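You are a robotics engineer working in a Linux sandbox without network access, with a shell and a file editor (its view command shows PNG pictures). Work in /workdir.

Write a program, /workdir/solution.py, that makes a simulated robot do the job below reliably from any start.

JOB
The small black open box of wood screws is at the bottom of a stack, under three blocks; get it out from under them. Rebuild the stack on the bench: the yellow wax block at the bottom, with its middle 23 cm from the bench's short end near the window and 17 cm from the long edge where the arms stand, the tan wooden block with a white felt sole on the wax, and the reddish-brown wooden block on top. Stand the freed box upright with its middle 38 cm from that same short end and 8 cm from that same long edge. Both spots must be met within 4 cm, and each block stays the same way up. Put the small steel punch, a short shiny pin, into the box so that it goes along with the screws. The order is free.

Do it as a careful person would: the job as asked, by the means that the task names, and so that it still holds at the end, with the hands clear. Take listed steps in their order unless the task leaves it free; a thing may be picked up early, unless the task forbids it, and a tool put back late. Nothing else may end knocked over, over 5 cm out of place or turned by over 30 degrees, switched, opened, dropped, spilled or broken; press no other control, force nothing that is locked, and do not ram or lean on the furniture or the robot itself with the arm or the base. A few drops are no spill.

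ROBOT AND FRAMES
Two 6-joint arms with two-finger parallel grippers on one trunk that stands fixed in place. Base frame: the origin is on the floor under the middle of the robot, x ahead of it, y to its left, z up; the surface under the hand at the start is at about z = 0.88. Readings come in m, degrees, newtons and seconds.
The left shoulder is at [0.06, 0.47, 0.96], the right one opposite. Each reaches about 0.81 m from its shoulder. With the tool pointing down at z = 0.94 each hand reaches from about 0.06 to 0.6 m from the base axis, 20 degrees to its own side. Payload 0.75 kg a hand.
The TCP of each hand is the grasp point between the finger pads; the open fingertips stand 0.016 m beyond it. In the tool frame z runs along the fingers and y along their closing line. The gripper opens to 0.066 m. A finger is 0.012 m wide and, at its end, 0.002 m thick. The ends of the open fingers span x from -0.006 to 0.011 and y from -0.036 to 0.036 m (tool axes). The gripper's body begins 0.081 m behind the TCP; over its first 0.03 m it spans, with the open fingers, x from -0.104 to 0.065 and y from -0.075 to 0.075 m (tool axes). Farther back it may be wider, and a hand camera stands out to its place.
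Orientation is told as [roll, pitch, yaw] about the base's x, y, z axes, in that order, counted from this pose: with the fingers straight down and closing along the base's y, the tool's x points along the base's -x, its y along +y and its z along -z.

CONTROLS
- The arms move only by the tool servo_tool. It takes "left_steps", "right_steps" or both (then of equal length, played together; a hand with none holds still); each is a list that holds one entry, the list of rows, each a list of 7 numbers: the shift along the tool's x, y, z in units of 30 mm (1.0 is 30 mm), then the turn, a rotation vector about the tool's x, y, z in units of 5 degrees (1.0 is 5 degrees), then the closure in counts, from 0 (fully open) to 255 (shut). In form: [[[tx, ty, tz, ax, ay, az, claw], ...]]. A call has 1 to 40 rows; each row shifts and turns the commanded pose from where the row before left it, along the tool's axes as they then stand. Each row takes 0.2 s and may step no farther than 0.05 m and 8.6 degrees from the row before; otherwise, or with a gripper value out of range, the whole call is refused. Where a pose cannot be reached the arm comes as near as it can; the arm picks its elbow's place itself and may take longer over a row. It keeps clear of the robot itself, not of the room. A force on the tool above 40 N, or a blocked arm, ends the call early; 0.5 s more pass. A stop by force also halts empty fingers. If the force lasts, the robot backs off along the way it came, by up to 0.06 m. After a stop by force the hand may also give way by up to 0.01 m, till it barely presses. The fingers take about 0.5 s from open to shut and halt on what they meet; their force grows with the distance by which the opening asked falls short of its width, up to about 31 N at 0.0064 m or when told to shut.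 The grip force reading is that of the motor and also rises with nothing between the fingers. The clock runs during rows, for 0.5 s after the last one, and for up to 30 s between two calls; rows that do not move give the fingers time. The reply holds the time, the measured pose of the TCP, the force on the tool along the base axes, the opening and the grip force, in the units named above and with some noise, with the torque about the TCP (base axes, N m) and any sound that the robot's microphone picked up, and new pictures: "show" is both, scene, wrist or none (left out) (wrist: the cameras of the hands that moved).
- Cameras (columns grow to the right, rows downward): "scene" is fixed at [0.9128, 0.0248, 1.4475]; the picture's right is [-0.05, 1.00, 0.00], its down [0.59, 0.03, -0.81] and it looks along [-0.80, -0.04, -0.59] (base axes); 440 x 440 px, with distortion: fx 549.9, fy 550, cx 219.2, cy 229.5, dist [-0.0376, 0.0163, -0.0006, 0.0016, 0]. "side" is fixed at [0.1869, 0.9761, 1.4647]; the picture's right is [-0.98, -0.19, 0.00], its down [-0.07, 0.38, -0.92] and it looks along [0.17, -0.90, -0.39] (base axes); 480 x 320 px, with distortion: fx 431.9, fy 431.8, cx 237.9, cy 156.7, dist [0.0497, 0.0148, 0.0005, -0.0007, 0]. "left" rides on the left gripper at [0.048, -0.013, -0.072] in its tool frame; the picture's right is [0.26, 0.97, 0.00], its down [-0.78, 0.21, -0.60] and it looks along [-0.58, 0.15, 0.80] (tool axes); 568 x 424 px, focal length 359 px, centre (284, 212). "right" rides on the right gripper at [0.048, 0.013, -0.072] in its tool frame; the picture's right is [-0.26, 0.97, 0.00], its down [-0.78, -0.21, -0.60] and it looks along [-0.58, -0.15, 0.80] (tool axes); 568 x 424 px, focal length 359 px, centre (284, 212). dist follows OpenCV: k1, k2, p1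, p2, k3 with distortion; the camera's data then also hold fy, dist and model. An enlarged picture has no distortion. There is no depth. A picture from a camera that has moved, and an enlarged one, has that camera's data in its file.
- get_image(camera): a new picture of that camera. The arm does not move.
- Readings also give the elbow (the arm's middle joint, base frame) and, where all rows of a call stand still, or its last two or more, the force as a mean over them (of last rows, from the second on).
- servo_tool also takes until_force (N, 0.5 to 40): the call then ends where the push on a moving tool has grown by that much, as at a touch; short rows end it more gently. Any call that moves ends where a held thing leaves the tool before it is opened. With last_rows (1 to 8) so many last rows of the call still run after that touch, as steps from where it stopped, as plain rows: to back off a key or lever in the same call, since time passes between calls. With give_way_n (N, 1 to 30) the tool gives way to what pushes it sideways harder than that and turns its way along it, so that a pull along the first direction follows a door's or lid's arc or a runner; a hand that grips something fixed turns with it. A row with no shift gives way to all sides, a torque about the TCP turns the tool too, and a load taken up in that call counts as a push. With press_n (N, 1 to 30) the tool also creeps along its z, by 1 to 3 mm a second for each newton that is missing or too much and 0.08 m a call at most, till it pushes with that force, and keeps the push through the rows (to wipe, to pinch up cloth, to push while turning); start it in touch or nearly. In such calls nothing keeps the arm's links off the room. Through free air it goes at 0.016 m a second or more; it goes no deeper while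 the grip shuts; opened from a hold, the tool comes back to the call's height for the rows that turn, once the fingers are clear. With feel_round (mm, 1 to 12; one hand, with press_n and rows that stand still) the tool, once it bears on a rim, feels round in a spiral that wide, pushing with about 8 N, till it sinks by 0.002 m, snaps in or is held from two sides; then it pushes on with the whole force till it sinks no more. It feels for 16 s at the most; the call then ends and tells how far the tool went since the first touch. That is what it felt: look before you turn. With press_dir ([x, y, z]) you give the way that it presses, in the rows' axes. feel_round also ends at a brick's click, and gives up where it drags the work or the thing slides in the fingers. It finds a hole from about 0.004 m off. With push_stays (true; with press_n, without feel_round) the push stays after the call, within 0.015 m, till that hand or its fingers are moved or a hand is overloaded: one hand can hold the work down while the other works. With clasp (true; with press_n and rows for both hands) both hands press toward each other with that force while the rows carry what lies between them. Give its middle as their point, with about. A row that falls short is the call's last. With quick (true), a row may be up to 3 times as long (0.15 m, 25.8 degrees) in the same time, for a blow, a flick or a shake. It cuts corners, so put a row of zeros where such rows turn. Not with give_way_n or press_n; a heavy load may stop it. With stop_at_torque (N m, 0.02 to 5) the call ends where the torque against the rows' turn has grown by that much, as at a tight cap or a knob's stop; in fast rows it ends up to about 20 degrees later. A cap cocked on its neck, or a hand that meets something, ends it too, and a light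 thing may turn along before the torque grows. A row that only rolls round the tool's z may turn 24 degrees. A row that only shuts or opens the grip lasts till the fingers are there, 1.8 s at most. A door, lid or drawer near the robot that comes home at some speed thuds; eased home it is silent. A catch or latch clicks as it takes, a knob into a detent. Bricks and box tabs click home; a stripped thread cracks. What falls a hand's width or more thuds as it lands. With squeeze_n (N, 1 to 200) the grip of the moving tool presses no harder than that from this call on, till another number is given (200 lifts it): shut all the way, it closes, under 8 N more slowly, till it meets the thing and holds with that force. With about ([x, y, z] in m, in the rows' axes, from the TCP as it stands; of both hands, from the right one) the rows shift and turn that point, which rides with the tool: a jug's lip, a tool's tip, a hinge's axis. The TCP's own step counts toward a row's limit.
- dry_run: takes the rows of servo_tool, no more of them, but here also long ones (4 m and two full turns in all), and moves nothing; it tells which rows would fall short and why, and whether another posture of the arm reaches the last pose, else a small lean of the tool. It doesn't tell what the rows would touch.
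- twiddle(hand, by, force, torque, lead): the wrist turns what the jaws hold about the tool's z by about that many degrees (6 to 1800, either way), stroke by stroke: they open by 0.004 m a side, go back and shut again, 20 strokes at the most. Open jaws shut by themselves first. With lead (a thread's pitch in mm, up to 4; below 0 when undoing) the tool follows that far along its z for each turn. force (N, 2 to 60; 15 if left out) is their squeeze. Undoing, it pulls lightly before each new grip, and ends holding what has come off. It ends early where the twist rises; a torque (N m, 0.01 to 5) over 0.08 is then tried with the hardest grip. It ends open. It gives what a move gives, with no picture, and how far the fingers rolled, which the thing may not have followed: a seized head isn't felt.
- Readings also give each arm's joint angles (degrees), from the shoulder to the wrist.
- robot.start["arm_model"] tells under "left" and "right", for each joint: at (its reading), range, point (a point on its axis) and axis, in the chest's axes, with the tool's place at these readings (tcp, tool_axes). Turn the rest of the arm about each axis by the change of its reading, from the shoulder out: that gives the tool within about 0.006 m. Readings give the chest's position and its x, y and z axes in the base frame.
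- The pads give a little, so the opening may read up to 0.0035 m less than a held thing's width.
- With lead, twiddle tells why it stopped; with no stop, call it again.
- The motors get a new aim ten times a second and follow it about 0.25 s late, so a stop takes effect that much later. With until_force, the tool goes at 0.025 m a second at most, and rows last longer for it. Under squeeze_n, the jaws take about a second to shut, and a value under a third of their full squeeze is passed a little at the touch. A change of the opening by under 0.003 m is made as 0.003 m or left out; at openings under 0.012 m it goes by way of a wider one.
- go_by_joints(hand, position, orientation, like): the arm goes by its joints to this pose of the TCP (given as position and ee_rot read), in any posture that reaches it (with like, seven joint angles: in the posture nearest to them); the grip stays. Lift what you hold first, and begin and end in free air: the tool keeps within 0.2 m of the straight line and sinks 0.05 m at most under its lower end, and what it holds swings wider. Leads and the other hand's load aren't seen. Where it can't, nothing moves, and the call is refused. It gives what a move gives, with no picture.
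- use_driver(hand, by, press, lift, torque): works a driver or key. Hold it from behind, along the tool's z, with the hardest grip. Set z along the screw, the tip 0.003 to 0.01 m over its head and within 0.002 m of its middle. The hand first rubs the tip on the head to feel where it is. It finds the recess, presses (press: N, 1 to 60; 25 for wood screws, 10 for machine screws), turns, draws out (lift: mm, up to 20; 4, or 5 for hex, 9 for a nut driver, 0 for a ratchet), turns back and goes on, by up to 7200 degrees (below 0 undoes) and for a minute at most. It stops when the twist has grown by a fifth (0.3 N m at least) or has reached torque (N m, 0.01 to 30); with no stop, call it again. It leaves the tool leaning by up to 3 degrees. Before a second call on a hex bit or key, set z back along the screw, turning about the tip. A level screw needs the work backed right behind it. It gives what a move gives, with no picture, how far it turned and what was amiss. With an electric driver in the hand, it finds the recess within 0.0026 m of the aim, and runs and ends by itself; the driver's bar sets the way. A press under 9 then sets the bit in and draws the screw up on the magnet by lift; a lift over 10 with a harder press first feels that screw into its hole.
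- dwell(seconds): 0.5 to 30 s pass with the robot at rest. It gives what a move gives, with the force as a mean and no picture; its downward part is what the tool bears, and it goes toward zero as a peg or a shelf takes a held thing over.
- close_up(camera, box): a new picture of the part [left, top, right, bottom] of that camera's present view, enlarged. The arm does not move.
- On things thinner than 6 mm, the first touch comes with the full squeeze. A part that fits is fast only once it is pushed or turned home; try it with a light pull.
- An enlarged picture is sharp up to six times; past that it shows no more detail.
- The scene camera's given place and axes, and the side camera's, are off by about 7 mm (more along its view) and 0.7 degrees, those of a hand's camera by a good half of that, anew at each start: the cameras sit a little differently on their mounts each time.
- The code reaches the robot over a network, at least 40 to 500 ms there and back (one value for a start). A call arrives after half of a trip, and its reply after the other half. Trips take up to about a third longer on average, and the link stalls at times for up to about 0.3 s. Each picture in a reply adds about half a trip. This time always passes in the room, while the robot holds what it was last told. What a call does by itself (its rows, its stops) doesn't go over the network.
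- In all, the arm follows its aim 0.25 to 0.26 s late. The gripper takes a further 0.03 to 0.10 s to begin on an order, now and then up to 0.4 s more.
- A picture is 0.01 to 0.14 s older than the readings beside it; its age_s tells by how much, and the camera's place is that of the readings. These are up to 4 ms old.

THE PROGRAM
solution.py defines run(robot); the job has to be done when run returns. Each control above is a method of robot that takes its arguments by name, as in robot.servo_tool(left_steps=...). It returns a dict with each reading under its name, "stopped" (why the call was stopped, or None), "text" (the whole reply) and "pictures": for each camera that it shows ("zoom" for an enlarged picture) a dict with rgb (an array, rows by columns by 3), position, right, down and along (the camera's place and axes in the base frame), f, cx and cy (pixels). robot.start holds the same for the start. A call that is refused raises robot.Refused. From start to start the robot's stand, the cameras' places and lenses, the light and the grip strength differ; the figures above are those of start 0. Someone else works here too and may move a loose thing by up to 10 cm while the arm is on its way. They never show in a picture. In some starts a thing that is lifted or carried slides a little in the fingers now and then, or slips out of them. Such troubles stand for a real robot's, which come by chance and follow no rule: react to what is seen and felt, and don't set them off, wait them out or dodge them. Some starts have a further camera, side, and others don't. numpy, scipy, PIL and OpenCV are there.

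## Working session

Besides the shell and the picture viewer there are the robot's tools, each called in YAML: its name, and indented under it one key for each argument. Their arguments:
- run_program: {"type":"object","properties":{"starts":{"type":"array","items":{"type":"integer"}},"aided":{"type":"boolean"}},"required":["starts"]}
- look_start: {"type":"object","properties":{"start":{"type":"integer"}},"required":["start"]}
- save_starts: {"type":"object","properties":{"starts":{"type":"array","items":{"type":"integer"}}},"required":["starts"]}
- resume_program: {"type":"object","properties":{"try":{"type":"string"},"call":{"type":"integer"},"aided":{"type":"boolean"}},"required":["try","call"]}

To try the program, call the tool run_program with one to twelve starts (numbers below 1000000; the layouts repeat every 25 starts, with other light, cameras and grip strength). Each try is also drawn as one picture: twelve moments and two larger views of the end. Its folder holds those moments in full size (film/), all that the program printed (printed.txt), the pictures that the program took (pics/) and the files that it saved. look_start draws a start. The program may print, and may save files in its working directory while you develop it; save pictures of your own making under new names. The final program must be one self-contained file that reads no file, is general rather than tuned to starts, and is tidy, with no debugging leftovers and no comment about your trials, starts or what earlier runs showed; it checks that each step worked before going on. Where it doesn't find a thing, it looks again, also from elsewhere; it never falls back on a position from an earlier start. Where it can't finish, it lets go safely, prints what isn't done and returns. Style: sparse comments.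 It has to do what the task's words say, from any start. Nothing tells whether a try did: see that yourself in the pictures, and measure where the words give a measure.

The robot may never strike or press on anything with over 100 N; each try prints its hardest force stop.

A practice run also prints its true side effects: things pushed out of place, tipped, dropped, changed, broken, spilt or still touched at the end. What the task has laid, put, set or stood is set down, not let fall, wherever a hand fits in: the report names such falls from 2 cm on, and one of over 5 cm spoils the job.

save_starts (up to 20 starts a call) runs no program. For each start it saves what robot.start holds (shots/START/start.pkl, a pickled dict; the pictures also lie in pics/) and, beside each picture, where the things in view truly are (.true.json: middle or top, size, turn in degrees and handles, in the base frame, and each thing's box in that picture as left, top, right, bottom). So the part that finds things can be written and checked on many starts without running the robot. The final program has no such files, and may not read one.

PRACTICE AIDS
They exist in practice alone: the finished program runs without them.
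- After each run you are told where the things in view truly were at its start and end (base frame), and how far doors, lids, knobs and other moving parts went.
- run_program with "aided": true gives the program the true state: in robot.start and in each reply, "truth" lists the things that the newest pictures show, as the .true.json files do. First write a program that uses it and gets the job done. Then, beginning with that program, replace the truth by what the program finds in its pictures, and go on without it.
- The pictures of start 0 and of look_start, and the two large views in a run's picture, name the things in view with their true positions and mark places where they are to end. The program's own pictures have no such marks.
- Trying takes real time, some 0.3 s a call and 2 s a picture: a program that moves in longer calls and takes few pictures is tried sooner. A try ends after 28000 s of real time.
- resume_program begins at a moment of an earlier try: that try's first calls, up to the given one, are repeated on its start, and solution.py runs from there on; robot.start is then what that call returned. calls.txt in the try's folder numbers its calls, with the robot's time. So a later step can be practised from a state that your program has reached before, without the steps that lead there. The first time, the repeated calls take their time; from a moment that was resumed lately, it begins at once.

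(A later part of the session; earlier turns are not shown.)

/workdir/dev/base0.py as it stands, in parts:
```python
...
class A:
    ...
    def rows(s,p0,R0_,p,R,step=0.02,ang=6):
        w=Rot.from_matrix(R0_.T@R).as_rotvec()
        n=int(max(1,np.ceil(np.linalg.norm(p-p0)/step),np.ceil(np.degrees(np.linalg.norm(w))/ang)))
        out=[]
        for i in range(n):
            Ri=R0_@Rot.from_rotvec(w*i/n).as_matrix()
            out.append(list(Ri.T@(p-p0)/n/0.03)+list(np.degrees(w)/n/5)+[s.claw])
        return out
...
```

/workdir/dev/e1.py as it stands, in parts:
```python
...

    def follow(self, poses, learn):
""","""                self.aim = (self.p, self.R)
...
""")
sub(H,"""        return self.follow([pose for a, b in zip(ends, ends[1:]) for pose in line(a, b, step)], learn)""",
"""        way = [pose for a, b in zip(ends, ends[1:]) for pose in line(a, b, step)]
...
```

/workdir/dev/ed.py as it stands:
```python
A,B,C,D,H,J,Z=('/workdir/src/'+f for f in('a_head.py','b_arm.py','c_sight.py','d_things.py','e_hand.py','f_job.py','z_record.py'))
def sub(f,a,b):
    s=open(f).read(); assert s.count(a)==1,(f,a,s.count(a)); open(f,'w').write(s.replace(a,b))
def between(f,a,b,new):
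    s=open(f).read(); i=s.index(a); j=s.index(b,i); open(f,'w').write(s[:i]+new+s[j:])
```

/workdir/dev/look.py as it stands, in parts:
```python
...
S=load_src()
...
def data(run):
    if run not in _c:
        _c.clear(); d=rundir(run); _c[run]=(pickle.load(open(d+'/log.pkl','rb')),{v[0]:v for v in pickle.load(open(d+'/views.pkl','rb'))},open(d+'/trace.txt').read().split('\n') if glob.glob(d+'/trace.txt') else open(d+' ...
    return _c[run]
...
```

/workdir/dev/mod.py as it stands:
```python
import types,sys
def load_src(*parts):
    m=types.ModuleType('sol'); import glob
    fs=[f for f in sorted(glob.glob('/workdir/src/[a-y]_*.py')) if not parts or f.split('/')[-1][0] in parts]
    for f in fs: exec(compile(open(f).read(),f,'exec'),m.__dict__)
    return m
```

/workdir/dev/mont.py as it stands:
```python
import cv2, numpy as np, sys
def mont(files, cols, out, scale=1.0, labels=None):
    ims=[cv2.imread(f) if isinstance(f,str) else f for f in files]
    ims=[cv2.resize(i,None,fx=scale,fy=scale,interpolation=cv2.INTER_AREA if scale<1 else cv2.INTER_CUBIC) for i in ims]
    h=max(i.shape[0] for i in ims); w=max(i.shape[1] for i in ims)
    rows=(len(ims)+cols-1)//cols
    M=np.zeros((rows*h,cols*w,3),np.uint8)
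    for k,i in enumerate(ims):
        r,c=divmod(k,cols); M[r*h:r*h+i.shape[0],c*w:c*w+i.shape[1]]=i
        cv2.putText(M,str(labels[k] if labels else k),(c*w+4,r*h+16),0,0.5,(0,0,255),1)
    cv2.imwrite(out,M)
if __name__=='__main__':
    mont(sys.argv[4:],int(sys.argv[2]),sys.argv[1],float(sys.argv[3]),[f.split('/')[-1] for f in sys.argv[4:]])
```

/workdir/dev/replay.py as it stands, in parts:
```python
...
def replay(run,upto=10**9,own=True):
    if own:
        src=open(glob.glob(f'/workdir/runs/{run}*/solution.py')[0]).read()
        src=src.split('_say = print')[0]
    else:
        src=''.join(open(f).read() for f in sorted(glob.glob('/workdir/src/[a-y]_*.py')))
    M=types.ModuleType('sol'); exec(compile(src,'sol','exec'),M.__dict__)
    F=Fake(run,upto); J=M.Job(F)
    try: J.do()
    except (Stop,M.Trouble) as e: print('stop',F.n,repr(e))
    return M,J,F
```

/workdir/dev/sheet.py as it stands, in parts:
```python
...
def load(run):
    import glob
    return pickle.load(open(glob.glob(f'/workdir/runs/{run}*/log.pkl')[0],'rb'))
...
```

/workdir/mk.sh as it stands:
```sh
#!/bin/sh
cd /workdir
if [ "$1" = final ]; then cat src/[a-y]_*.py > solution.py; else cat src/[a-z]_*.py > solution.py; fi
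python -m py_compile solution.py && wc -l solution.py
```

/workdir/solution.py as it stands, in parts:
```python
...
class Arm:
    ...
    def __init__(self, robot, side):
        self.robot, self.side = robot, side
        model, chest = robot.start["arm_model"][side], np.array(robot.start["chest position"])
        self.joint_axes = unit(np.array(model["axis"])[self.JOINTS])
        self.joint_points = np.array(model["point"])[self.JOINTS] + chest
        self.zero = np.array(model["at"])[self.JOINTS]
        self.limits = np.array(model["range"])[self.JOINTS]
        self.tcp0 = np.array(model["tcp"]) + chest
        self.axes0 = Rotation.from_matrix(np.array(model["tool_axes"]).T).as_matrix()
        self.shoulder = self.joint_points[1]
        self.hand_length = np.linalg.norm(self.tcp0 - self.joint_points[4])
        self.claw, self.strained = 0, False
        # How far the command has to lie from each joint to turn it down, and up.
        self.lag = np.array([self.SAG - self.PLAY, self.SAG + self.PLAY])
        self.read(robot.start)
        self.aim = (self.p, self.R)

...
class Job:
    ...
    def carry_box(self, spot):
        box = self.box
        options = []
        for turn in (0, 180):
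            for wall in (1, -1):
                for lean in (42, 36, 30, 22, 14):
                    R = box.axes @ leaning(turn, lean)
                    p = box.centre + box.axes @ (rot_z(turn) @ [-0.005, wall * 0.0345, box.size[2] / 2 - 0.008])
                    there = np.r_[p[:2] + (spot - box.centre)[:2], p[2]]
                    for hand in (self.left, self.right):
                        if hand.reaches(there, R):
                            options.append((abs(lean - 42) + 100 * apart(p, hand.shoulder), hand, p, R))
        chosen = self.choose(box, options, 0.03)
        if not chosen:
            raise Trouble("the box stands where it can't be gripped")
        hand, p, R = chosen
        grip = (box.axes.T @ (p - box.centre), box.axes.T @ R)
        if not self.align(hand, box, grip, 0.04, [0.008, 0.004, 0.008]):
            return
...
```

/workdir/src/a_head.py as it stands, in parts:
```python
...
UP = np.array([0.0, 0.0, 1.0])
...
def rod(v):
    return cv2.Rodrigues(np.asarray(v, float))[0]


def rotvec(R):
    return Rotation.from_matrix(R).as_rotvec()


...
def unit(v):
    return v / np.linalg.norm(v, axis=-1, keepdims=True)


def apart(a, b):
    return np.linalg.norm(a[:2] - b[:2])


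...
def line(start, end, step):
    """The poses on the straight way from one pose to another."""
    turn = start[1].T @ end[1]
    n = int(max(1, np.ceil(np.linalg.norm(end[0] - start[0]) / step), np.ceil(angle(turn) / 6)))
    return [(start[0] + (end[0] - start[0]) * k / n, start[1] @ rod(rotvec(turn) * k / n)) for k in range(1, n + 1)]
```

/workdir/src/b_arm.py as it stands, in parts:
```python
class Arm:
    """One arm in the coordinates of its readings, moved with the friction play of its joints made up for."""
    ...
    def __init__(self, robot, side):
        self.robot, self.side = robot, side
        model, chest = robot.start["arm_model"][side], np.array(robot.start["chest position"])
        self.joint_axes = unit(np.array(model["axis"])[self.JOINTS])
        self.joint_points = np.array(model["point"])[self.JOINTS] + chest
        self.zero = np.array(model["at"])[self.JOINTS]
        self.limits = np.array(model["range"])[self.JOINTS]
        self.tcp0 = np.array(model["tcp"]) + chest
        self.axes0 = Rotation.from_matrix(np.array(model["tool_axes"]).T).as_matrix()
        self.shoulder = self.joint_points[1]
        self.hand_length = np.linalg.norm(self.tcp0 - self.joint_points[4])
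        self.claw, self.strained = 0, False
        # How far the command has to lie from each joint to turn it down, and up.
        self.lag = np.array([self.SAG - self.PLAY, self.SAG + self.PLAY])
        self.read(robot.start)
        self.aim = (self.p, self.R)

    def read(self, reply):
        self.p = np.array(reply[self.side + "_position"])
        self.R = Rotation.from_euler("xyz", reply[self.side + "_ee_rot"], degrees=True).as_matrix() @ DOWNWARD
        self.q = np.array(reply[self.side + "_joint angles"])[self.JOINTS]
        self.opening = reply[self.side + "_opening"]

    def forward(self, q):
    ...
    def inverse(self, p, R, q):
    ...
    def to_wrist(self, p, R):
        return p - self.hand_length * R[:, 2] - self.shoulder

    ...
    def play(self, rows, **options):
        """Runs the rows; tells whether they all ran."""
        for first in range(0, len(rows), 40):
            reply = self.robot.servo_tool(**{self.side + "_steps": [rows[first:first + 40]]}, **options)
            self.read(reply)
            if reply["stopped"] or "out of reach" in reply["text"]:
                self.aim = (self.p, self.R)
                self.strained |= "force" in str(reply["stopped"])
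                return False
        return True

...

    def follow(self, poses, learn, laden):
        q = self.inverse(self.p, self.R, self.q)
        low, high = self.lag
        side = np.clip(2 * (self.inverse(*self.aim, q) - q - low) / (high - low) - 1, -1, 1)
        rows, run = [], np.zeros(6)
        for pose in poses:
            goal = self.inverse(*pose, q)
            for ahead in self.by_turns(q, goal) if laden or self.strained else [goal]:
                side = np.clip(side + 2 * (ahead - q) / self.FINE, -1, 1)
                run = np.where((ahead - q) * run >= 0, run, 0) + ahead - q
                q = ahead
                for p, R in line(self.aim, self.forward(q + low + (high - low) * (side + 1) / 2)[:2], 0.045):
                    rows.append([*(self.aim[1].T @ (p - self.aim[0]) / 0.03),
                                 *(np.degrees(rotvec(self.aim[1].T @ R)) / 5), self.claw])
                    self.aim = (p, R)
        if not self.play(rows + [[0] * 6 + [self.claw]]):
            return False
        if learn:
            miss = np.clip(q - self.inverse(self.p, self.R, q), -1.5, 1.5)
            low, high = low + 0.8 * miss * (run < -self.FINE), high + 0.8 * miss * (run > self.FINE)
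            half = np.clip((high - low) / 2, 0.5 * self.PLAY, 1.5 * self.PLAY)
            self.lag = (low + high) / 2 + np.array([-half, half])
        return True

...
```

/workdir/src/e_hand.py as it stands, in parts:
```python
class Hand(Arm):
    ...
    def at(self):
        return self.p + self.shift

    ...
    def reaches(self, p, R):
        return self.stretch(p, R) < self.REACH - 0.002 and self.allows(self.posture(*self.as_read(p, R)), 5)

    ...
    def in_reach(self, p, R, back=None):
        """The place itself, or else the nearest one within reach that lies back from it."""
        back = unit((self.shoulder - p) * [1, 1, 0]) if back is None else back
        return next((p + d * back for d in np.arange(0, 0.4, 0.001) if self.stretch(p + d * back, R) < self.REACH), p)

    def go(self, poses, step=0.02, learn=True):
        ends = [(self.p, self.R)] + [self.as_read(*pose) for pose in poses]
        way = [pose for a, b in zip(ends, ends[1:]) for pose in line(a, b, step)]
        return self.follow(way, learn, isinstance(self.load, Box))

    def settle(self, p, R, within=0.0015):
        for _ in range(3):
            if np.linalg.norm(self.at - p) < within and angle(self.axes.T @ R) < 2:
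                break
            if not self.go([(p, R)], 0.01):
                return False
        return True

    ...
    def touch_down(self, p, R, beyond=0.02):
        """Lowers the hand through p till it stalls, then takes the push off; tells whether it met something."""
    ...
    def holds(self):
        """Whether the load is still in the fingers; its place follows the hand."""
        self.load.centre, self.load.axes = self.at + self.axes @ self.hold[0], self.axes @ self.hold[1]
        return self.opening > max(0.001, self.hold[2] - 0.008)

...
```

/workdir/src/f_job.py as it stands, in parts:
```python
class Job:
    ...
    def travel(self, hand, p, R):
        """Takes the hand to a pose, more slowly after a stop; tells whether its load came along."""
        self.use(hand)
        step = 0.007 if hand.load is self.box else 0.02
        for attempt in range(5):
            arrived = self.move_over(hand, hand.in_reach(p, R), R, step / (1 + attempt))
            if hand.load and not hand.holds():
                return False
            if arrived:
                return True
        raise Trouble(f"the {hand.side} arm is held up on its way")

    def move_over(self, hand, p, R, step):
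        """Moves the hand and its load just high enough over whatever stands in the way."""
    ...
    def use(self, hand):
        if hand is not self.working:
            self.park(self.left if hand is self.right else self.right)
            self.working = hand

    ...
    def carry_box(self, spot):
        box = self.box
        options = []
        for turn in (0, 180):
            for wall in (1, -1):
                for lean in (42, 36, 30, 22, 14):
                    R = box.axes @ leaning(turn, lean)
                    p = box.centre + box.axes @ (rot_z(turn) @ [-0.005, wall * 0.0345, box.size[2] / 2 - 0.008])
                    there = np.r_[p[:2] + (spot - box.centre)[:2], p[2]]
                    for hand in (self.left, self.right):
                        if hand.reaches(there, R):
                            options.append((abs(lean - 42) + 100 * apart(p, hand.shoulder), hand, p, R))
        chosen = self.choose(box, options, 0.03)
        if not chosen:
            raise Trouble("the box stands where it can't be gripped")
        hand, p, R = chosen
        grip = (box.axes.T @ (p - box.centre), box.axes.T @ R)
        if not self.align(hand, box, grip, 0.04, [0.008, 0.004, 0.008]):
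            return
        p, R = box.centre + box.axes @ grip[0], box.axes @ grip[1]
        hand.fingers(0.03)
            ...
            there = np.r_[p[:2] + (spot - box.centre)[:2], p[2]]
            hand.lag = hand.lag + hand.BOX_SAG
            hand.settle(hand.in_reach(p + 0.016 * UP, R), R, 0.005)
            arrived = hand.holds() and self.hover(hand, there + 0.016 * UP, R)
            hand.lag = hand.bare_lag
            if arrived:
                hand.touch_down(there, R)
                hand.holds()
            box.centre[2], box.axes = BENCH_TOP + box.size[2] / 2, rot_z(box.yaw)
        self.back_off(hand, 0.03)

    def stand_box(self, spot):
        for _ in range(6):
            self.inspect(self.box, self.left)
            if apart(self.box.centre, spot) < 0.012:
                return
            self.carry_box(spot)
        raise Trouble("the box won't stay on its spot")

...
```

```bash
cd /workdir/dev; cat > jrows.py <<'EOF'
from look import *
import sys
def jrows(run,lo,hi,side='left',nrows=14):
    (st,L),V,_=data(run)
    class R: start=st
    a=S.Arm(R,side); aim=(a.p,a.R)
    for i,(n,k,r) in enumerate(L,1):
        if n=='go_by_joints' and k['hand']==side:
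            aim=(np.array(k['position']),S.Rotation.from_euler('xyz',k['orientation'],degrees=True).as_matrix()@S.DOWNWARD); a.read(r)
        if n!='servo_tool' or side+'_steps' not in k: continue
        q0=a.inverse(a.p,a.R,a.q); offs=[a.inverse(*aim,a.q)-q0]
        for row in k[side+'_steps'][0]:
            aim=(aim[0]+aim[1]@np.array(row[:3])*0.03, aim[1]@S.rod(np.radians(np.array(row[3:6])*5)))
            if lo<=i<=hi: offs.append(a.inverse(*aim,a.q)-q0)
        a.read(r)
        if lo<=i<=hi:
            print(i,'t',r['time'],'q',a.q,'p',(a.p*1000).round(1),'F',r[side+'_wrist_force'],(r['stopped'] or '')[:18])
            print('    cmd-q0 s/e:',' '.join('%.1f/%.1f'%(o[1],o[2]) for o in offs[:nrows]))
        if r['stopped']: aim=(a.p,a.R)
if __name__=='__main__': jrows(sys.argv[1],int(sys.argv[2]),int(sys.argv[3]),*sys.argv[4:5])
EOF
python jrows.py 015_start23 102 112; python jrows.py 015_start30 101 110
```

```text
102 t 167.3 q [  57.9   43.5   59.   -40.4   60.6 -108.2] p [479.7  13.9 921. ] F [2.4, -4.1, -8.2] 
    cmd-q0 s/e: -3.4/-0.2 -3.7/-0.2 -3.7/-0.2
103 t 168.7 q [  57.8   43.4   59.1  -40.4   60.5 -108.2] p [480.   13.7 921.8] F [13.5, -22.4, 0.1] 
    cmd-q0 s/e: -3.5/-0.0 -3.5/-0.0 -3.5/-0.0 -3.5/-0.0
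104 t 169.9 q [  57.9   43.4   57.4  -39.4   61.8 -110.2] p [479.8  11.5 929.9] F [10.1, -15.6, -20.0] 
    cmd-q0 s/e: -3.4/-0.0 -5.3/-2.5 -5.6/-3.3 -5.6/-3.3
105 t 171.9 q [  57.9   43.3   57.   -39.2   62.5 -110.1] p [479.7  12.8 932.4] F [0.8, -1.4, -3.9] 
    cmd-q0 s/e: -5.7/-1.5 -5.1/-1.7 -5.9/-1.7 -5.9/-1.7 -4.3/-0.9 -2.5/-0.4 -2.5/-0.1 -2.5/-0.1
106 t 173.7 q [  57.8   43.3   58.2  -40.    62.  -109.5] p [480.1  16.1 926.9] F [11.9, -20.6, -4.0] 
    cmd-q0 s/e: -2.3/0.2 -5.1/-1.6 -5.8/-1.6 -5.8/-1.6 -2.9/-0.1 -2.9/0.6 -2.9/0.6
107 t 175.7 q [  57.6   43.2   56.6  -38.5   64.1 -111.9] p [479.8  18.2 933.4] F [-13.4, 20.9, -6.3] stopped in row 7 (
    cmd-q0 s/e: -2.9/-0.6 -5.2/-2.1 -5.5/-2.8 -5.7/-2.9 -6.4/-2.9 -6.4/-2.9 -4.1/-1.8 -4.1/-0.5 -6.4/-1.5 -7.1/-1.5 -7.1/-1.5 -4.8/-0.4 -4.8/0.9 -7.1/-0.2
108 t 177.8 q [  57.6   43.2   54.3  -37.8   65.2 -113.1] p [481.4  14.4 945.6] F [-3.8, 6.7, -3.4] stopped in row 7 (
    cmd-q0 s/e: 0.0/0.0 -2.7/-0.5 -5.0/-1.7 -5.1/-2.1 -5.3/-2.4 -5.4/-2.5 -5.9/-2.5 -5.9/-2.5 -3.6/-1.5 -3.6/-0.6 -5.9/-1.6 -6.4/-1.6 -6.4/-1.6 -4.0/-0.6
109 t 179.1 q [  57.6   43.2   54.8  -37.8   64.7 -113. ] p [480.6  14.2 942.9] F [-6.1, 8.7, -4.1] stopped in row 4 (
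    cmd-q0 s/e: 0.0/0.0 -2.8/-0.4 -5.1/-1.6 -5.4/-1.6 -5.4/-1.6 -3.1/-0.5 -3.1/0.2 -5.4/-0.9 -5.8/-0.9 -5.8/-0.9 -3.4/0.2 -3.4/0.9 -5.8/-0.2 -6.1/-0.2
110 t 180.9 q [  57.6   43.2   54.2  -37.5   64.7 -113.2] p [481.   12.3 946.1] F [-4.2, 7.0, -3.8] stopped in row 6 (
    cmd-q0 s/e: 0.0/0.0 -2.8/-0.4 -5.1/-1.6 -5.3/-1.6 -5.3/-1.6 -3.0/-0.5 -3.0/0.0 -5.3/-1.0 -5.6/-1.0 -5.6/-1.0 -3.3/0.0 -3.3/0.6 -5.6/-0.5 -5.9/-0.5
111 t 182.8 q [  57.6   43.2   53.   -37.    65.3 -114. ] p [481.5   9.9 952.9] F [-11.7, 18.1, -6.3] stopped in row 6 (
    cmd-q0 s/e: 0.0/0.0 -2.8/-0.4 -5.1/-1.6 -5.3/-1.6 -5.3/-1.6 -3.0/-0.5 -3.0/-0.0 -5.3/-1.1 -5.5/-1.1 -5.5/-1.1 -3.2/-0.0 -3.2/0.4 -5.5/-0.7 -5.7/-0.7
112 t 183.8 q [  57.6   43.2   53.   -37.6   64.5 -113.4] p [483.6   7.7 954.6] F [11.1, -18.5, -7.8] 
    cmd-q0 s/e: 0.0/0.0 -2.6/0.1 -2.6/0.1
101 t 169.9 q [  58.4   43.5   58.8  -41.1   59.9 -103.8] p [478.4   7.5 924.7] F [2.6, -3.5, -3.3] 
    cmd-q0 s/e: -3.1/-0.2 -3.1/-0.2 -3.1/-0.2 -3.1/-0.2
102 t 171.1 q [  58.4   43.4   57.1  -39.5   62.1 -106.2] p [476.4   8.4 931.9] F [4.9, -7.6, -16.9] 
    cmd-q0 s/e: -3.0/-0.2 -4.9/-2.0 -5.3/-2.8 -5.3/-2.8
103 t 173.2 q [  58.6   43.3   57.1  -39.9   62.2 -105.5] p [475.7   7.5 933.3] F [0.0, 0.8, -5.4] 
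    cmd-q0 s/e: -5.1/-1.3 -4.8/-1.4 -5.4/-1.4 -5.4/-1.4 -2.0/-0.4 -2.0/-0.4 -2.0/-0.4
104 t 175.0 q [  58.5   43.3   57.2  -40.    61.5 -105.3] p [476.6   6.6 933. ] F [9.8, -17.5, -2.2] 
    cmd-q0 s/e: -2.0/-0.2 -4.8/-1.4 -5.5/-1.4 -5.5/-1.4 -2.6/-0.3 -2.6/-0.0 -2.6/-0.0
105 t 177.3 q [  59.2   43.2   58.   -39.9   61.9 -104.6] p [468.5   4.3 928.6] F [-1.3, 2.0, -2.4] stopped in row 9 (
    cmd-q0 s/e: -2.5/-0.4 -4.9/-1.9 -5.0/-2.0 -5.8/-2.0 -5.8/-2.0 -3.5/-1.0 -3.5/0.6 -5.8/-0.5 -6.6/-0.5 -6.6/-0.5 -4.3/0.6 -4.3/2.0 -6.6/0.9 -7.4/0.9
106 t 179.8 q [  59.3   43.2   55.9  -39.6   64.  -106.1] p [469.8   4.1 940.7] F [-0.5, 1.0, -1.1] stopped in row 8 (
    cmd-q0 s/e: 0.0/0.0 -2.6/-0.4 -4.7/-1.5 -4.9/-1.8 -5.0/-2.2 -5.1/-2.5 -5.3/-2.6 -5.6/-2.6 -5.6/-2.6 -3.3/-1.5 -3.3/-0.9 -5.6/-1.9 -6.0/-1.9 -6.0/-1.9
107 t 181.4 q [  59.3   43.1   57.2  -39.2   63.1 -106.1] p [467.2   5.1 932.3] F [-1.9, 1.1, -2.1] stopped in row 5 (
    cmd-q0 s/e: 0.0/0.0 -2.6/-0.4 -4.8/-1.4 -5.0/-1.4 -5.0/-1.4 -2.7/-0.3 -2.7/0.2 -5.0/-0.9 -5.3/-0.9 -5.3/-0.9 -2.9/0.2 -2.9/0.7 -5.3/-0.4 -5.5/-0.4
108 t 184.5 q [  59.3   43.1   55.7  -38.4   64.4 -107.4] p [467.2   3.6 940.3] F [-1.7, 5.0, -3.6] stopped in row 11 
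    cmd-q0 s/e: 0.0/0.0 -2.3/-0.4 -4.4/-1.4 -4.7/-1.6 -4.8/-1.7 -4.9/-1.9 -4.9/-2.1 -5.0/-2.3 -5.1/-2.4 -5.4/-2.4 -5.4/-2.4 -3.0/-1.3 -3.0/-0.9 -5.4/-2.0
109 t 186.2 q [  59.3   43.    56.7  -38.2   64.2 -107.2] p [465.1   5.9 933.9] F [-1.8, 3.6, -2.0] stopped in row 5 (
    cmd-q0 s/e: 0.0/0.0 -2.0/-0.5 -3.7/-1.4 -4.8/-1.5 -5.0/-1.5 -5.0/-1.5 -2.6/-0.5 -2.6/-0.1 -5.0/-1.2 -5.2/-1.2 -5.2/-1.2 -2.8/-0.1 -2.8/0.3 -5.2/-0.8
110 t 187.2 q [  59.3   43.    56.8  -39.    63.9 -106.5] p [466.9   6.2 934.9] F [4.6, -8.5, -8.2] 
    cmd-q0 s/e: 0.0/0.0 -2.2/0.1 -2.2/0.1
```

```bash
cd /workdir/dev; cat > play.py <<'EOF'
from look import *
import sys,os
def samples(run,side):
    (st,L),V,_=data(run)
    class R: start=st
    a=S.Arm(R,side); aim=(a.p,a.R); out=[]
    for i,(n,k,r) in enumerate(L,1):
        if n=='go_by_joints' and k['hand']==side and 'refused' not in r:
            aim=(np.array(k['position']),S.Rotation.from_euler('xyz',k['orientation'],degrees=True).as_matrix()@S.DOWNWARD); a.read(r)
        if n!='servo_tool' or side+'_steps' not in k: continue
        for row in k[side+'_steps'][0]:
            aim=(aim[0]+aim[1]@np.array(row[:3])*0.03, aim[1]@S.rod(np.radians(np.array(row[3:6])*5)))
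        q0=a.q; a.read(r)
        if r['stopped'] or 'out of reach' in r['text']: aim=(a.p,a.R); continue
        off=a.inverse(*aim,a.q)-a.inverse(a.p,a.R,a.q)
        w=a.to_wrist(a.p,a.R)
        out.append((i,np.hypot(*w[:2]),*(a.q-q0)[1:3],*off[1:3],a.opening,*r[side+'_wrist_force'],a.q[2]))
    return np.array(out)
if __name__=='__main__':
    import matplotlib; matplotlib.use('Agg'); import matplotlib.pyplot as plt
    runs=sys.argv[1:]
    fig,ax=plt.subplots(2,len(runs),figsize=(3.4*len(runs),7),sharey='row')
    for j,run in enumerate(runs):
        s=samples(run,'left'); box=(s[:,6]>0.002)&(s[:,6]<0.004)
        for row in (0,1):
            d=s[:,2+row]
            for m,c in ((d<-0.25,'b'),(d>0.25,'r'),(abs(d)<=0.25,'0.6')):
                ax[row,j].plot(s[m&~box,1],s[m&~box,4+row],'.',color=c); ax[row,j].plot(s[m&box,1],s[m&box,4+row],'x',color=c)
            ax[row,j].grid(); ax[row,j].set_title(run)
    plt.tight_layout(); plt.savefig('o.png',dpi=75)
EOF
python play.py 015_start23 015_start30 013_start21 012_start29 012_start31 2>&1 | tail -3
```

```text
    import matplotlib; matplotlib.use('Agg'); import matplotlib.pyplot as plt
    ^^^^^^^^^^^^^^^^^
ModuleNotFoundError: No module named 'matplotlib'
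```

```bash
cd /workdir/dev; python - <<'EOF'
from play import *
for run in '015_start23 015_start30 013_start21 012_start29 012_start31 012_start32 012_start33 012_start34'.split():
  for side in ('left','right'):
    s=samples(run,side); box=(s[:,6]>0.002)&(s[:,6]<0.004); t=''
    for lo,hi in ((0.2,0.4),(0.4,0.5),(0.5,0.62)):
        m=(s[:,1]>lo)&(s[:,1]<=hi)&~box
        u=s[m&(s[:,2]<-0.4),4]; d=s[m&(s[:,2]>0.4),4]
        t+=' | up %5.2f(%d) dn %5.2f(%d)'%(np.median(u) if len(u) else np.nan,len(u),np.median(d) if len(d) else np.nan,len(d))
    print(run,side[0],t,'| box',[(round(r[1],2),round(r[2],1),round(r[4],1)) for r in s[box].tolist() if abs(r[2])>0.3][:4])
EOF
```

```text
015_start23 l  | up -0.71(3) dn   nan(0) | up  2.12(2) dn -0.39(1) | up -2.86(5) dn -0.24(3) | box []
015_start23 r  | up -0.79(3) dn  0.61(2) | up -1.50(8) dn  0.47(5) | up -2.31(4) dn  0.25(11) | box []
015_start30 l  | up -0.80(4) dn   nan(0) | up  1.33(1) dn -0.11(1) | up -1.60(3) dn  0.44(3) | box []
015_start30 r  | up -0.55(3) dn  0.48(2) | up -1.61(6) dn  0.47(7) | up -1.82(3) dn  0.59(8) | box []
013_start21 l  | up -0.63(4) dn   nan(0) | up -2.21(3) dn -0.27(4) | up -2.54(5) dn -0.22(9) | box [(0.47, -17.3, -2.7), (0.47, 1.5, -0.7)]
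013_start21 r  | up -0.60(3) dn  0.54(2) | up -1.71(8) dn  0.45(5) | up -2.39(5) dn  0.49(9) | box []
012_start29 l  | up -1.61(16) dn  0.07(11) | up -2.30(2) dn -0.06(9) | up   nan(0) dn  0.11(1) | box [(0.47, -0.5, -3.6), (0.39, -12.4, -0.1), (0.39, 0.6, 0.0), (0.39, -0.3, -2.7)]
012_start29 r  | up -1.01(3) dn  0.94(1) | up -1.80(8) dn  0.44(5) | up -1.71(1) dn  0.17(9) | box []
012_start31 l  | up -1.45(5) dn   nan(0) | up -2.68(3) dn -0.18(3) | up -1.72(2) dn -0.34(6) | box [(0.5, -0.5, -4.0), (0.44, -11.7, -3.5), (0.44, 0.6, -0.9), (0.44, 1.0, -0.8)]
012_start31 r  | up -0.54(2) dn  0.76(1) | up -1.52(6) dn  0.51(8) | up -1.52(5) dn  0.46(10) | box []
012_start32 l  | up -1.41(6) dn   nan(0) | up -2.83(4) dn -0.32(6) | up -3.54(1) dn -0.64(5) | box [(0.47, -0.4, -3.9), (0.47, -0.8, -4.0), (0.41, -9.8, -3.4), (0.42, 1.7, -0.8)]
012_start32 r  | up -0.65(5) dn  0.64(1) | up -1.42(6) dn  0.55(6) | up -1.62(1) dn  0.24(9) | box []
012_start33 l  | up -1.22(6) dn -0.01(1) | up -2.46(2) dn -0.08(5) | up -2.70(4) dn -0.36(4) | box [(0.51, -0.7, -3.8), (0.47, -8.7, -3.5), (0.47, 1.5, -0.8)]
012_start33 r  | up -1.20(11) dn  0.55(5) | up -0.45(2) dn  0.55(11) | up   nan(0) dn  0.38(2) | box []
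012_start34 l  | up -1.47(6) dn   nan(0) | up -2.69(4) dn -0.37(6) | up   nan(0) dn -0.71(6) | box [(0.5, -0.4, -4.1), (0.44, -10.8, -3.6), (0.44, 0.6, -0.8), (0.44, 1.1, -0.9)]
012_start34 r  | up -0.58(3) dn  0.96(1) | up -1.43(7) dn  0.66(8) | up -2.34(7) dn  0.66(13) | box []
```

```bash
cd /workdir; python - <<'EOF'
import pickle
st,L=pickle.load(open('runs/015_start23/log.pkl','rb'))
model=repr({"arm_model":st["arm_model"],"chest position":st["chest position"]})
src=open('src/a_head.py').read()+open('src/b_arm.py').read()+'''
MODEL=%s
def run(robot):
    class R:
        start={**robot.start,**MODEL}
        servo_tool=robot.servo_tool
    a=Arm(R,"left"); a.claw=255
    q0=a.inverse(a.p,a.R,a.q)
    a.aim=a.forward(q0+np.array([0,-3.5,0,0,0,0]))[:2]
    def cmd(ds,de,n=1,wait=1):
        goal=a.forward(q0+np.array([0,ds,de,0,0,0]))[:2]; rows=[]
        d=np.linalg.norm(goal[0]-a.aim[0])
        for p,Rr in line(a.aim,goal,min(0.045,d/n+1e-6)):
            rows.append([*(a.aim[1].T@(p-a.aim[0])/0.03),*(np.degrees(rotvec(a.aim[1].T@Rr))/5),255]); a.aim=(p,Rr)
        r=robot.servo_tool(left_steps=[rows+[[0]*6+[255]]*wait]); a.read(r)
        q=a.inverse(a.p,a.R,a.q)-q0; J=a.forward(q0+q)[2]; F=np.array(r["left_wrist_force"])
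        print("cmd %%.1f/%%.1f q %%.2f/%%.2f off %%.1f/%%.1f z %%.0f F %%s |%%.0f| tau %%s %%s"%%(ds,de,q[1],q[2],ds-q[1],de-q[2],a.p[2]*1000,F,np.linalg.norm(F),(J[:3,1:3].T@F).round(1),(r["stopped"] or "")[:17]))
        if r["stopped"]: a.aim=(a.p,a.R)
    for ds,de in ((-3.5,-1),(-4,-2),(-4.5,-3),(-5,-3.1),(-5.5,-3.2),(-6,-3.3),(-6.5,-3.4),(-7,-3.5),(-7.5,-3.6),(-6,-3.2),(-4.5,-2.8),(-3.5,-2.4),(-3,-2),(-2.5,-1),(-2.5,1),(-2.5,2)):
        cmd(ds,de,2,3)
''' % model
open('solution.py','w').write(src)
EOF
sed -n 103,104p runs/015_start23/calls.txt
```

```text
103 168.7 s servo_tool
104 169.9 s servo_tool
```

resume_program:
  try: "015_start23"
  call: 103
  aided: true

```text
start 23: the program ran to its end; ended at 193 s after 16 calls; force stops 5, the hardest at 40 N; side effects: screw box is still touched; picture: runs/016_start23/film.png
truly, at the start (base frame, m): beeswax block middle [0.48, -0.02, 0.985], turned -90.0 degrees; assembly end top [0.625, 0.245, 0.88], turned -90.0 degrees; waxing block middle [0.48, -0.02, 0.961], turned -90.0 degrees; cherry block middle [0.48, -0.02, 0.94], turned -90.0 degrees; box of wood screws middle [0.48, -0.02, 0.906], turned 0.0 degrees; centre punch middle [0.404, 0.1, 0.885], turned -90.0 degrees; near stile middle [0.59, -0.042, 0.885], turned 180.0 degrees
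truly, at the end (base frame, m): beeswax block middle [0.435, -0.158, 0.892], turned -85.0 degrees; assembly end top [0.625, 0.245, 0.88], turned -90.0 degrees; waxing block middle [0.436, -0.156, 0.916], turned -85.0 degrees; cherry block middle [0.437, -0.157, 0.936], turned -84.0 degrees; box of wood screws middle [0.478, -0.018, 0.906], turned 0.0 degrees; centre punch middle [0.404, 0.1, 0.885], turned -90.0 degrees; near stile middle [0.59, -0.042, 0.885], turned 180.0 degrees; middle stile middle [0.745, -0.038, 0.885], turned -180.0 degrees; grooved bottom rail middle [0.745, 0.161, 0.885], turned -180.0 degrees; grooved top rail middle [0.745, -0.251, 0.885], turned 180.0 degrees; back panel insert middle [0.671, 0.353, 0.903], turned 2.0 degrees; back panel insert middle [0.655, 0.365, 0.9], turned -1.0 degrees; far stile middle [0.9, -0.042, 0.885], turned 180.0 degrees
cmd -3.5/-1.0 q -0.01/-0.13 off -3.5/-0.9 z 922 F [ 1.5 -1.4 -6.7] |7| tau [4. 2.] 
cmd -4.0/-2.0 q -0.06/-0.92 off -3.9/-1.1 z 927 F [ -0.1  -0.1 -13. ] |13| tau [8.  4.7] 
cmd -4.5/-3.0 q -0.15/-1.37 off -4.3/-1.6 z 931 F [  4.8  -8.3 -13.1] |16| tau [7.8 2.8] 
cmd -5.0/-3.1 q -0.27/-2.26 off -4.7/-0.8 z 938 F [ 10.9 -17.  -11.6] |23| tau [6.7 0.2] 
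cmd -5.5/-3.2 q -0.26/-2.82 off -5.2/-0.4 z 942 F [  8.3  -9.4 -14.6] |19| tau [8.8 3. ] 
cmd -6.0/-3.3 q -0.32/-2.87 off -5.7/-0.4 z 941 F [-8.4 12.9 -4.9] |16| tau [3.3 4.8] stopped in row 4 
cmd -6.5/-3.4 q -0.32/-3.12 off -6.2/-0.3 z 944 F [-0.9  2.7 -2.5] |4| tau [1.6 1.5] stopped in row 5 
cmd -7.0/-3.5 q -0.39/-2.73 off -6.6/-0.8 z 942 F [ 1.3 -1.4 -0.1] |2| tau [ 0.  -0.3] stopped in row 3 
cmd -7.5/-3.6 q -0.40/-2.29 off -7.1/-1.3 z 939 F [-1.9  4.7 -1.6] |5| tau [1.1 1.6] stopped in row 3 
cmd -6.0/-3.2 q -0.44/-1.28 off -5.6/-1.9 z 934 F [-6.5 11.7 -3. ] |14| tau [2.2 3.8] stopped in row 4 
cmd -4.5/-2.8 q -0.43/-2.21 off -4.1/-0.6 z 940 F [  6.6 -10.3 -17.2] |21| tau [10.4  3.9] 
cmd -3.5/-2.4 q -0.51/-2.17 off -3.0/-0.2 z 941 F [ 18.3 -28.9  -7.5] |35| tau [ 4. -4.] 
cmd -3.0/-2.0 q -0.55/-2.05 off -2.4/0.0 z 941 F [ 13.8 -23.7  -4.6] |28| tau [ 2.3 -3.7] 
cmd -2.5/-1.0 q -0.64/-1.57 off -1.9/0.6 z 938 F [ 10.4 -15.7  -4.5] |19| tau [ 2.4 -2.1] 
cmd -2.5/1.0 q -0.72/0.71 off -1.8/0.3 z 924 F [  9.6 -17.4  -3.3] |20| tau [ 1.3 -3.1] 
cmd -2.5/2.0 q -0.76/1.28 off -1.7/0.7 z 922 F [ 13.1 -23.2  -2.6] |27| tau [ 0.6 -4.9]
```

```bash
cd /workdir/dev; python - <<'EOF'
from ed import *
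sub(B,"def follow(self, poses, learn, laden):","def follow(self, poses, learn):")
sub(B,"if laden or self.strained else","if self.strained else")
sub(H,"""        way = [pose for a, b in zip(ends, ends[1:]) for pose in line(a, b, step)]
        return self.follow(way, learn, isinstance(self.load, Box))""","""        return self.follow([pose for a, b in zip(ends, ends[1:]) for pose in line(a, b, step)], learn)""")
sub(J,"""        step = 0.007 if hand.load is self.box else 0.02
""","")
sub(J,"R, step / (1 + attempt))","R, 0.02 / (1 + attempt))")
sub(J,"""                        if hand.reaches(there, R):
                            options.append((abs(lean - 42) + 100 * apart(p, hand.shoulder), hand, p, R))
""","""                        lever = max(apart(p, hand.shoulder), apart(there, hand.shoulder))
                        if hand.reaches(there, R):
                            options.append((abs(lean - 42) + 1000 * lever, hand, p, R))
""")
between(J,"            there = np.r_[p[:2] + (spot - box.centre)[:2], p[2]]\n            hand.lag","            box.centre[2], box.axes","""            self.set_box_down(hand, p, np.r_[p[:2] + (spot - box.centre)[:2], p[2]], R)
""")
sub(J,"""    def stand_box(self, spot):
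""","""    def set_box_down(self, hand, p, there, R):
        \"\"\"Lifts the held box over to its place; where it is too heavy so far out, slides it nearer instead.\"\"\"
        hand.lag = hand.bare_lag + hand.BOX_SAG
        hand.settle(hand.in_reach(p + 0.016 * UP, R), R, 0.005)
        carried = hand.holds() and self.move_over(hand, there + 0.016 * UP, R, 0.007)
        if carried and hand.holds():
            hand.settle(there + 0.016 * UP, R, 0.003)
        hand.lag = hand.bare_lag
        if hand.holds() and not carried:
            here = np.r_[hand.at[:2], p[2]]
            there = here + unit(there - here) * min(0.05, apart(here, there))
            hand.go([(here, R), (there, R)], 0.007, learn=False)
        if hand.holds():
            hand.touch_down(np.r_[hand.at[:2], p[2]], R)
            hand.holds()

    def stand_box(self, spot):
""")
EOF
cd ..; ./mk.sh
```

```text
1280 solution.py
```

run_program:
  starts: [23,30,32]
  aided: true

```text
start 23: the program ran to its end; ended at 258 s after 154 calls; force stops 0; side effects: none; picture: runs/017_start23/film.png
truly, at the start (base frame, m): beeswax block middle [0.48, -0.02, 0.985], turned -90.0 degrees; assembly end top [0.625, 0.245, 0.88], turned -90.0 degrees; waxing block middle [0.48, -0.02, 0.961], turned -90.0 degrees; cherry block middle [0.48, -0.02, 0.94], turned -90.0 degrees; box of wood screws middle [0.48, -0.02, 0.906], turned 0.0 degrees; centre punch middle [0.404, 0.1, 0.885], turned -90.0 degrees; near stile middle [0.59, -0.042, 0.885], turned 180.0 degrees
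truly, at the end (base frame, m): beeswax block middle [0.435, -0.158, 0.892], turned -84.0 degrees; assembly end top [0.625, 0.245, 0.88], turned -90.0 degrees; waxing block middle [0.436, -0.157, 0.916], turned -85.0 degrees; cherry block middle [0.436, -0.156, 0.936], turned -84.0 degrees; box of wood screws middle [0.351, -0.011, 0.906], turned 4.0 degrees; centre punch middle [0.354, -0.013, 0.888], turned -86.0 degrees; drying sticker middle [0.585, 0.465, 0.889], turned -90.0 degrees; back panel insert middle [0.655, 0.365, 0.9], turned -1.0 degrees; back panel insert middle [0.671, 0.353, 0.903], turned 2.0 degrees; near stile middle [0.59, -0.042, 0.885], turned 180.0 degrees
calls 153 t=258 fails at 27; 
wax (-10 7) tan (1 1 24) red (0 1 20) box (-4 4) punch (3 -2 -18)

start 30: the program ran to its end; ended at 265 s after 155 calls; force stops 0; side effects: none; picture: runs/017_start30/film.png
truly, at the start (base frame, m): beeswax block middle [0.48, -0.02, 0.985], turned -90.0 degrees; assembly end top [0.625, 0.245, 0.88], turned -90.0 degrees; waxing block middle [0.48, -0.02, 0.961], turned -90.0 degrees; cherry block middle [0.48, -0.02, 0.94], turned -90.0 degrees; box of wood screws middle [0.48, -0.02, 0.906], turned 0.0 degrees; centre punch middle [0.404, 0.1, 0.885], turned -90.0 degrees; near stile middle [0.59, -0.043, 0.885], turned 180.0 degrees
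truly, at the end (base frame, m): beeswax block middle [0.45, -0.172, 0.892], turned -91.0 degrees; assembly end top [0.625, 0.245, 0.88], turned -90.0 degrees; waxing block middle [0.451, -0.17, 0.916], turned -91.0 degrees; cherry block middle [0.453, -0.17, 0.936], turned -91.0 degrees; box of wood screws middle [0.365, -0.04, 0.906], turned -2.0 degrees; centre punch middle [0.37, -0.045, 0.888], turned 72.0 degrees; drying sticker middle [0.585, 0.465, 0.889], turned -90.0 degrees; back panel insert middle [0.655, 0.365, 0.9], turned -1.0 degrees; back panel insert middle [0.671, 0.353, 0.903], turned 2.0 degrees
calls 154 t=265 fails at 87; 
wax (5 -7) tan (1 2 24) red (2 0 20) box (10 -25) punch (5 -5 -18)

start 32: the program ran to its end; ended at 242 s after 137 calls; force stops 0; side effects: none; picture: runs/017_start32/film.png
truly, at the start (base frame, m): beeswax block middle [0.43, 0.03, 0.985], turned -90.0 degrees; assembly end top [0.575, 0.295, 0.88], turned -90.0 degrees; waxing block middle [0.43, 0.03, 0.961], turned -90.0 degrees; cherry block middle [0.43, 0.03, 0.94], turned -90.0 degrees; box of wood screws middle [0.43, 0.03, 0.906], turned 0.0 degrees; centre punch middle [0.354, 0.15, 0.885], turned -90.0 degrees; near stile middle [0.54, 0.008, 0.885], turned 180.0 degrees; back panel insert middle [0.605, 0.415, 0.9], turned -1.0 degrees; back panel insert middle [0.621, 0.403, 0.903], turned 2.0 degrees
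truly, at the end (base frame, m): beeswax block middle [0.393, -0.114, 0.892], turned -91.0 degrees; assembly end top [0.575, 0.295, 0.88], turned -90.0 degrees; waxing block middle [0.395, -0.112, 0.916], turned -91.0 degrees; cherry block middle [0.396, -0.111, 0.936], turned -91.0 degrees; box of wood screws middle [0.303, 0.031, 0.906], turned -1.0 degrees; centre punch middle [0.301, 0.027, 0.888], turned -91.0 degrees; back panel insert middle [0.605, 0.415, 0.9], turned -1.0 degrees; drying sticker middle [0.535, 0.515, 0.889], turned -90.0 degrees; back panel insert middle [0.621, 0.403, 0.903], turned 2.0 degrees; near stile middle [0.54, 0.008, 0.885], turned 180.0 degrees
calls 136 t=242 fails at ; 
wax (-2 1) tan (2 2 24) red (1 1 20) box (-2 -4) punch (-2 -4 -18)
```

```bash
cd /workdir; grep -v "align\|touch_down" runs/017_start30/trace.txt | sed -n '3,8p;24,70p' | cut -c1-150; grep -B2 -A2 FAIL runs/017_start23/trace.txt | cut -c1-170
```

```text
5   track wax block r ok (482 -13 986) yaw 89 q 0.84 (0.82, 1.0) tw [ 0.5  0.1 -0. ] err (2 7 1) -1 tilt 0
5 t=12 > find_corner 
7   border 0.93 (281 -399 880) -1.5
9   border 0.95 (274 -402 880) -1.5
11   border 1.01 (277 -108 880) 0.0
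11 t=27 > restack wax block
59   track reddish-brown block r ok (479 -13 941) yaw -90 q 0.85 (0.71, 1.0) tw [1.  1.5 0. ] err (-1 7 1) -0 tilt 0
61   track reddish-brown block r ok (478 -14 940) yaw -90 q 0.87 (0.8, 1.0) tw [0.7 1.8 0. ] err (-2 6 0) -0 tilt 0
62   grasp reddish-brown block True 44.1 at (478 -19 949)
64   track reddish-brown block r ok (449 -168 952) yaw -92 q 0.75 (0.81, 0.82) tw [0.7 1.8 0. ] tilt 2 err (-1 2 -1) -1 tilt 1
74   track reddish-brown block r ok (453 -168 934) yaw -92 q 0.85 (0.76, 1.0) tw [ 0.5  2.1 -0. ] err (-0 2 -2) -1 tilt 0
76   track box r ok (479 -14 904) yaw -0 q 0.75 (0.76, 0.87) tw [1.1 1.9 0. ] err (-1 6 -2) -0 tilt 0
79   swing  True (452 -1 1042)
81   track box l ok (483 -26 903) yaw 3 q 0.82 (0.6, 1.0) tw [1.4 0.1 0. ] err (3 -6 -3) 3 tilt 0
81   match_hands  (-4 12 0)
81 t=130 > stow_punch 
81 t=130 > search punch
84   scan punch True 0.65
87   track punch l FAIL (405 113 885) yaw 0 q 0.01 tw [1.4 0.1 0. ] err (84 -34 0) 31 tilt 86
87 t=152 > search punch
89   scan punch True 0.64
91   track punch l ok (319 155 885) yaw 153 q 0.69 tw [1.4 0.1 0. ] err (-2 8 0) 4 tilt 86
91 t=159 > stand_box 
93   track box l ok (478 -13 903) yaw 3 q 0.86 (0.64, 1.0) tw [ 1.4  0.3 -0. ] err (-2 7 -3) 3 tilt 0
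96   swing  True (474 -50 1042)
101   track box r ok (474 -8 910) yaw 2 q 0.66 (0.61, 0.78) tw [0.9 2.4 0. ] err (-6 12 4) 2 tilt 0
103   track box r ok (474 -8 909) yaw 2 q 0.73 (0.59, 0.78) tw [ 0.9  2.6 -0. ] err (-6 12 3) 2 tilt 0
106   grasp box True 2.7 at (471 -42 925)
120   swing  True (294 -281 1104)
123   track box l ok (362 -31 902) yaw 3 q 0.84 (0.54, 1.0) tw [ 2.3 -0.2  0. ] err (-2 7 -4) 3 tilt 0
125   track punch l ok (321 155 885) yaw 153 q 0.68 tw [ 2.3 -0.2  0. ] err (0 8 0) 4 tilt 86
127   track punch l ok (321 158 885) yaw 156 q 0.70 tw [ 2.3 -0.2  0. ] err (-0 11 0) 7 tilt 86
129   track punch l ok (321 157 885) yaw 156 q 0.66 tw [ 2.3 -0.2  0. ] err (0 10 0) 7 tilt 86
137   grasp punch True 4.6 at (324 156 896)
140   glimpse True (-1 2 0)
151 t=257 > stand_box 
153   track box l ok (364 -32 904) yaw 1 q 0.83 (0.58, 1.0) tw [ 1.9 -0.1  0. ] err (-1 8 -2) 3 tilt 0
153 t=259 > clear_hands 
true corner (275 -395)
22   align wax block True h=0.000 at (480 -26 1005) lean 37
23   grasp wax block True 47.4 at (480 -27 1003)
27   track wax block r FAIL (443 -161 909) yaw 91 q 0.36 (0.28, 0.77) tw [-3.6 -1.1  0. ] tilt 1 err (9 -1 7) -4 tilt 1
31   touch_down  True (1 1 6) open 47.4
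35   track wax block r ok (442 -159 900) yaw 92 q 0.85 (0.83, 1.0) tw [-3.1 -1.1  0. ] err (7 -1 8) -4 tilt 0
```

```bash
cd /workdir; sed -i 's/for hand in (self.left, self.right):\(.*\)$/for hand in (self.left, self.right):\1/' solution.py; python - <<'EOF'
s=open('/workdir/solution.py').read()
a="""                    for hand in (self.left, self.right):
                        lever"""
assert a in s
s=s.replace(a,a.replace("(self.left, self.right)","(self.left,)"))
s=s.replace("self.claw, self.strained = 0, False","self.claw, self.strained = 0, side == 'right'")
open('/workdir/solution.py','w').write(s)
EOF
```

```text
(no output)
```

run_program:
  starts: [23,30]
  aided: true

```text
start 23: the program ran to its end; ended at 612 s after 238 calls; force stops 5, the hardest at 40 N; side effects: none; picture: runs/018_start23/film.png
truly, at the start (base frame, m): beeswax block middle [0.48, -0.02, 0.985], turned -90.0 degrees; assembly end top [0.625, 0.245, 0.88], turned -90.0 degrees; waxing block middle [0.48, -0.02, 0.961], turned -90.0 degrees; cherry block middle [0.48, -0.02, 0.94], turned -90.0 degrees; box of wood screws middle [0.48, -0.02, 0.906], turned 0.0 degrees; centre punch middle [0.404, 0.1, 0.885], turned -90.0 degrees; near stile middle [0.59, -0.042, 0.885], turned 180.0 degrees
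truly, at the end (base frame, m): beeswax block middle [0.438, -0.156, 0.892], turned -85.0 degrees; assembly end top [0.625, 0.245, 0.88], turned -90.0 degrees; waxing block middle [0.441, -0.154, 0.916], turned -84.0 degrees; cherry block middle [0.441, -0.155, 0.936], turned -84.0 degrees; box of wood screws middle [0.344, -0.018, 0.906], turned 2.0 degrees; centre punch middle [0.348, -0.018, 0.888], turned -91.0 degrees; drying sticker middle [0.585, 0.465, 0.889], turned -90.0 degrees; back panel insert middle [0.655, 0.365, 0.9], turned -1.0 degrees; near stile middle [0.59, -0.042, 0.885], turned 180.0 degrees; back panel insert middle [0.671, 0.353, 0.903], turned 2.0 degrees
calls 237 t=612 fails at 37; !![135 t=367.8] stopped in row 2 (left hand): the force on the tool; !![136 t=369.6] stopped in row 6 (left hand): the force on the tool; !![137 t=373.0] stopped in row 15 (left hand): the force on the too; !![156 t=420.1] stopped in row 9 (left hand): the force on the tool; !![177 t=471.4] stopped in row 5 (left hand): the force on the tool
wax (-7 9) tan (3 2 24) red (0 -1 20) box (-11 -3) punch (4 0 -18)

start 30: the program ran to its end; ended at 549 s after 203 calls; force stops 3, the hardest at 40 N; side effects: none; picture: runs/018_start30/film.png
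truly, at the start (base frame, m): beeswax block middle [0.48, -0.02, 0.985], turned -90.0 degrees; assembly end top [0.625, 0.245, 0.88], turned -90.0 degrees; waxing block middle [0.48, -0.02, 0.961], turned -90.0 degrees; cherry block middle [0.48, -0.02, 0.94], turned -90.0 degrees; box of wood screws middle [0.48, -0.02, 0.906], turned 0.0 degrees; centre punch middle [0.404, 0.1, 0.885], turned -90.0 degrees; near stile middle [0.59, -0.043, 0.885], turned 180.0 degrees
truly, at the end (base frame, m): beeswax block middle [0.451, -0.175, 0.892], turned -91.0 degrees; assembly end top [0.625, 0.245, 0.88], turned -90.0 degrees; waxing block middle [0.451, -0.173, 0.916], turned -91.0 degrees; cherry block middle [0.455, -0.173, 0.936], turned -92.0 degrees; box of wood screws middle [0.36, -0.031, 0.906], turned -3.0 degrees; centre punch middle [0.366, -0.038, 0.888], turned -106.0 degrees; drying sticker middle [0.585, 0.465, 0.889], turned -90.0 degrees; back panel insert middle [0.655, 0.365, 0.9], turned -1.0 degrees; back panel insert middle [0.671, 0.353, 0.903], turned 2.0 degrees; near stile middle [0.59, -0.043, 0.885], turned 180.0 degrees
calls 202 t=549 fails at ; !![115 t=347.7] stopped in row 4 (left hand): the force on the tool; !![116 t=352.3] stopped in row 20 (left hand): the force on the too; !![137 t=396.2] stopped in row 7 (left hand): the force on the tool
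wax (6 -10) tan (0 2 24) red (4 0 20) box (5 -16) punch (6 -7 -18)
```

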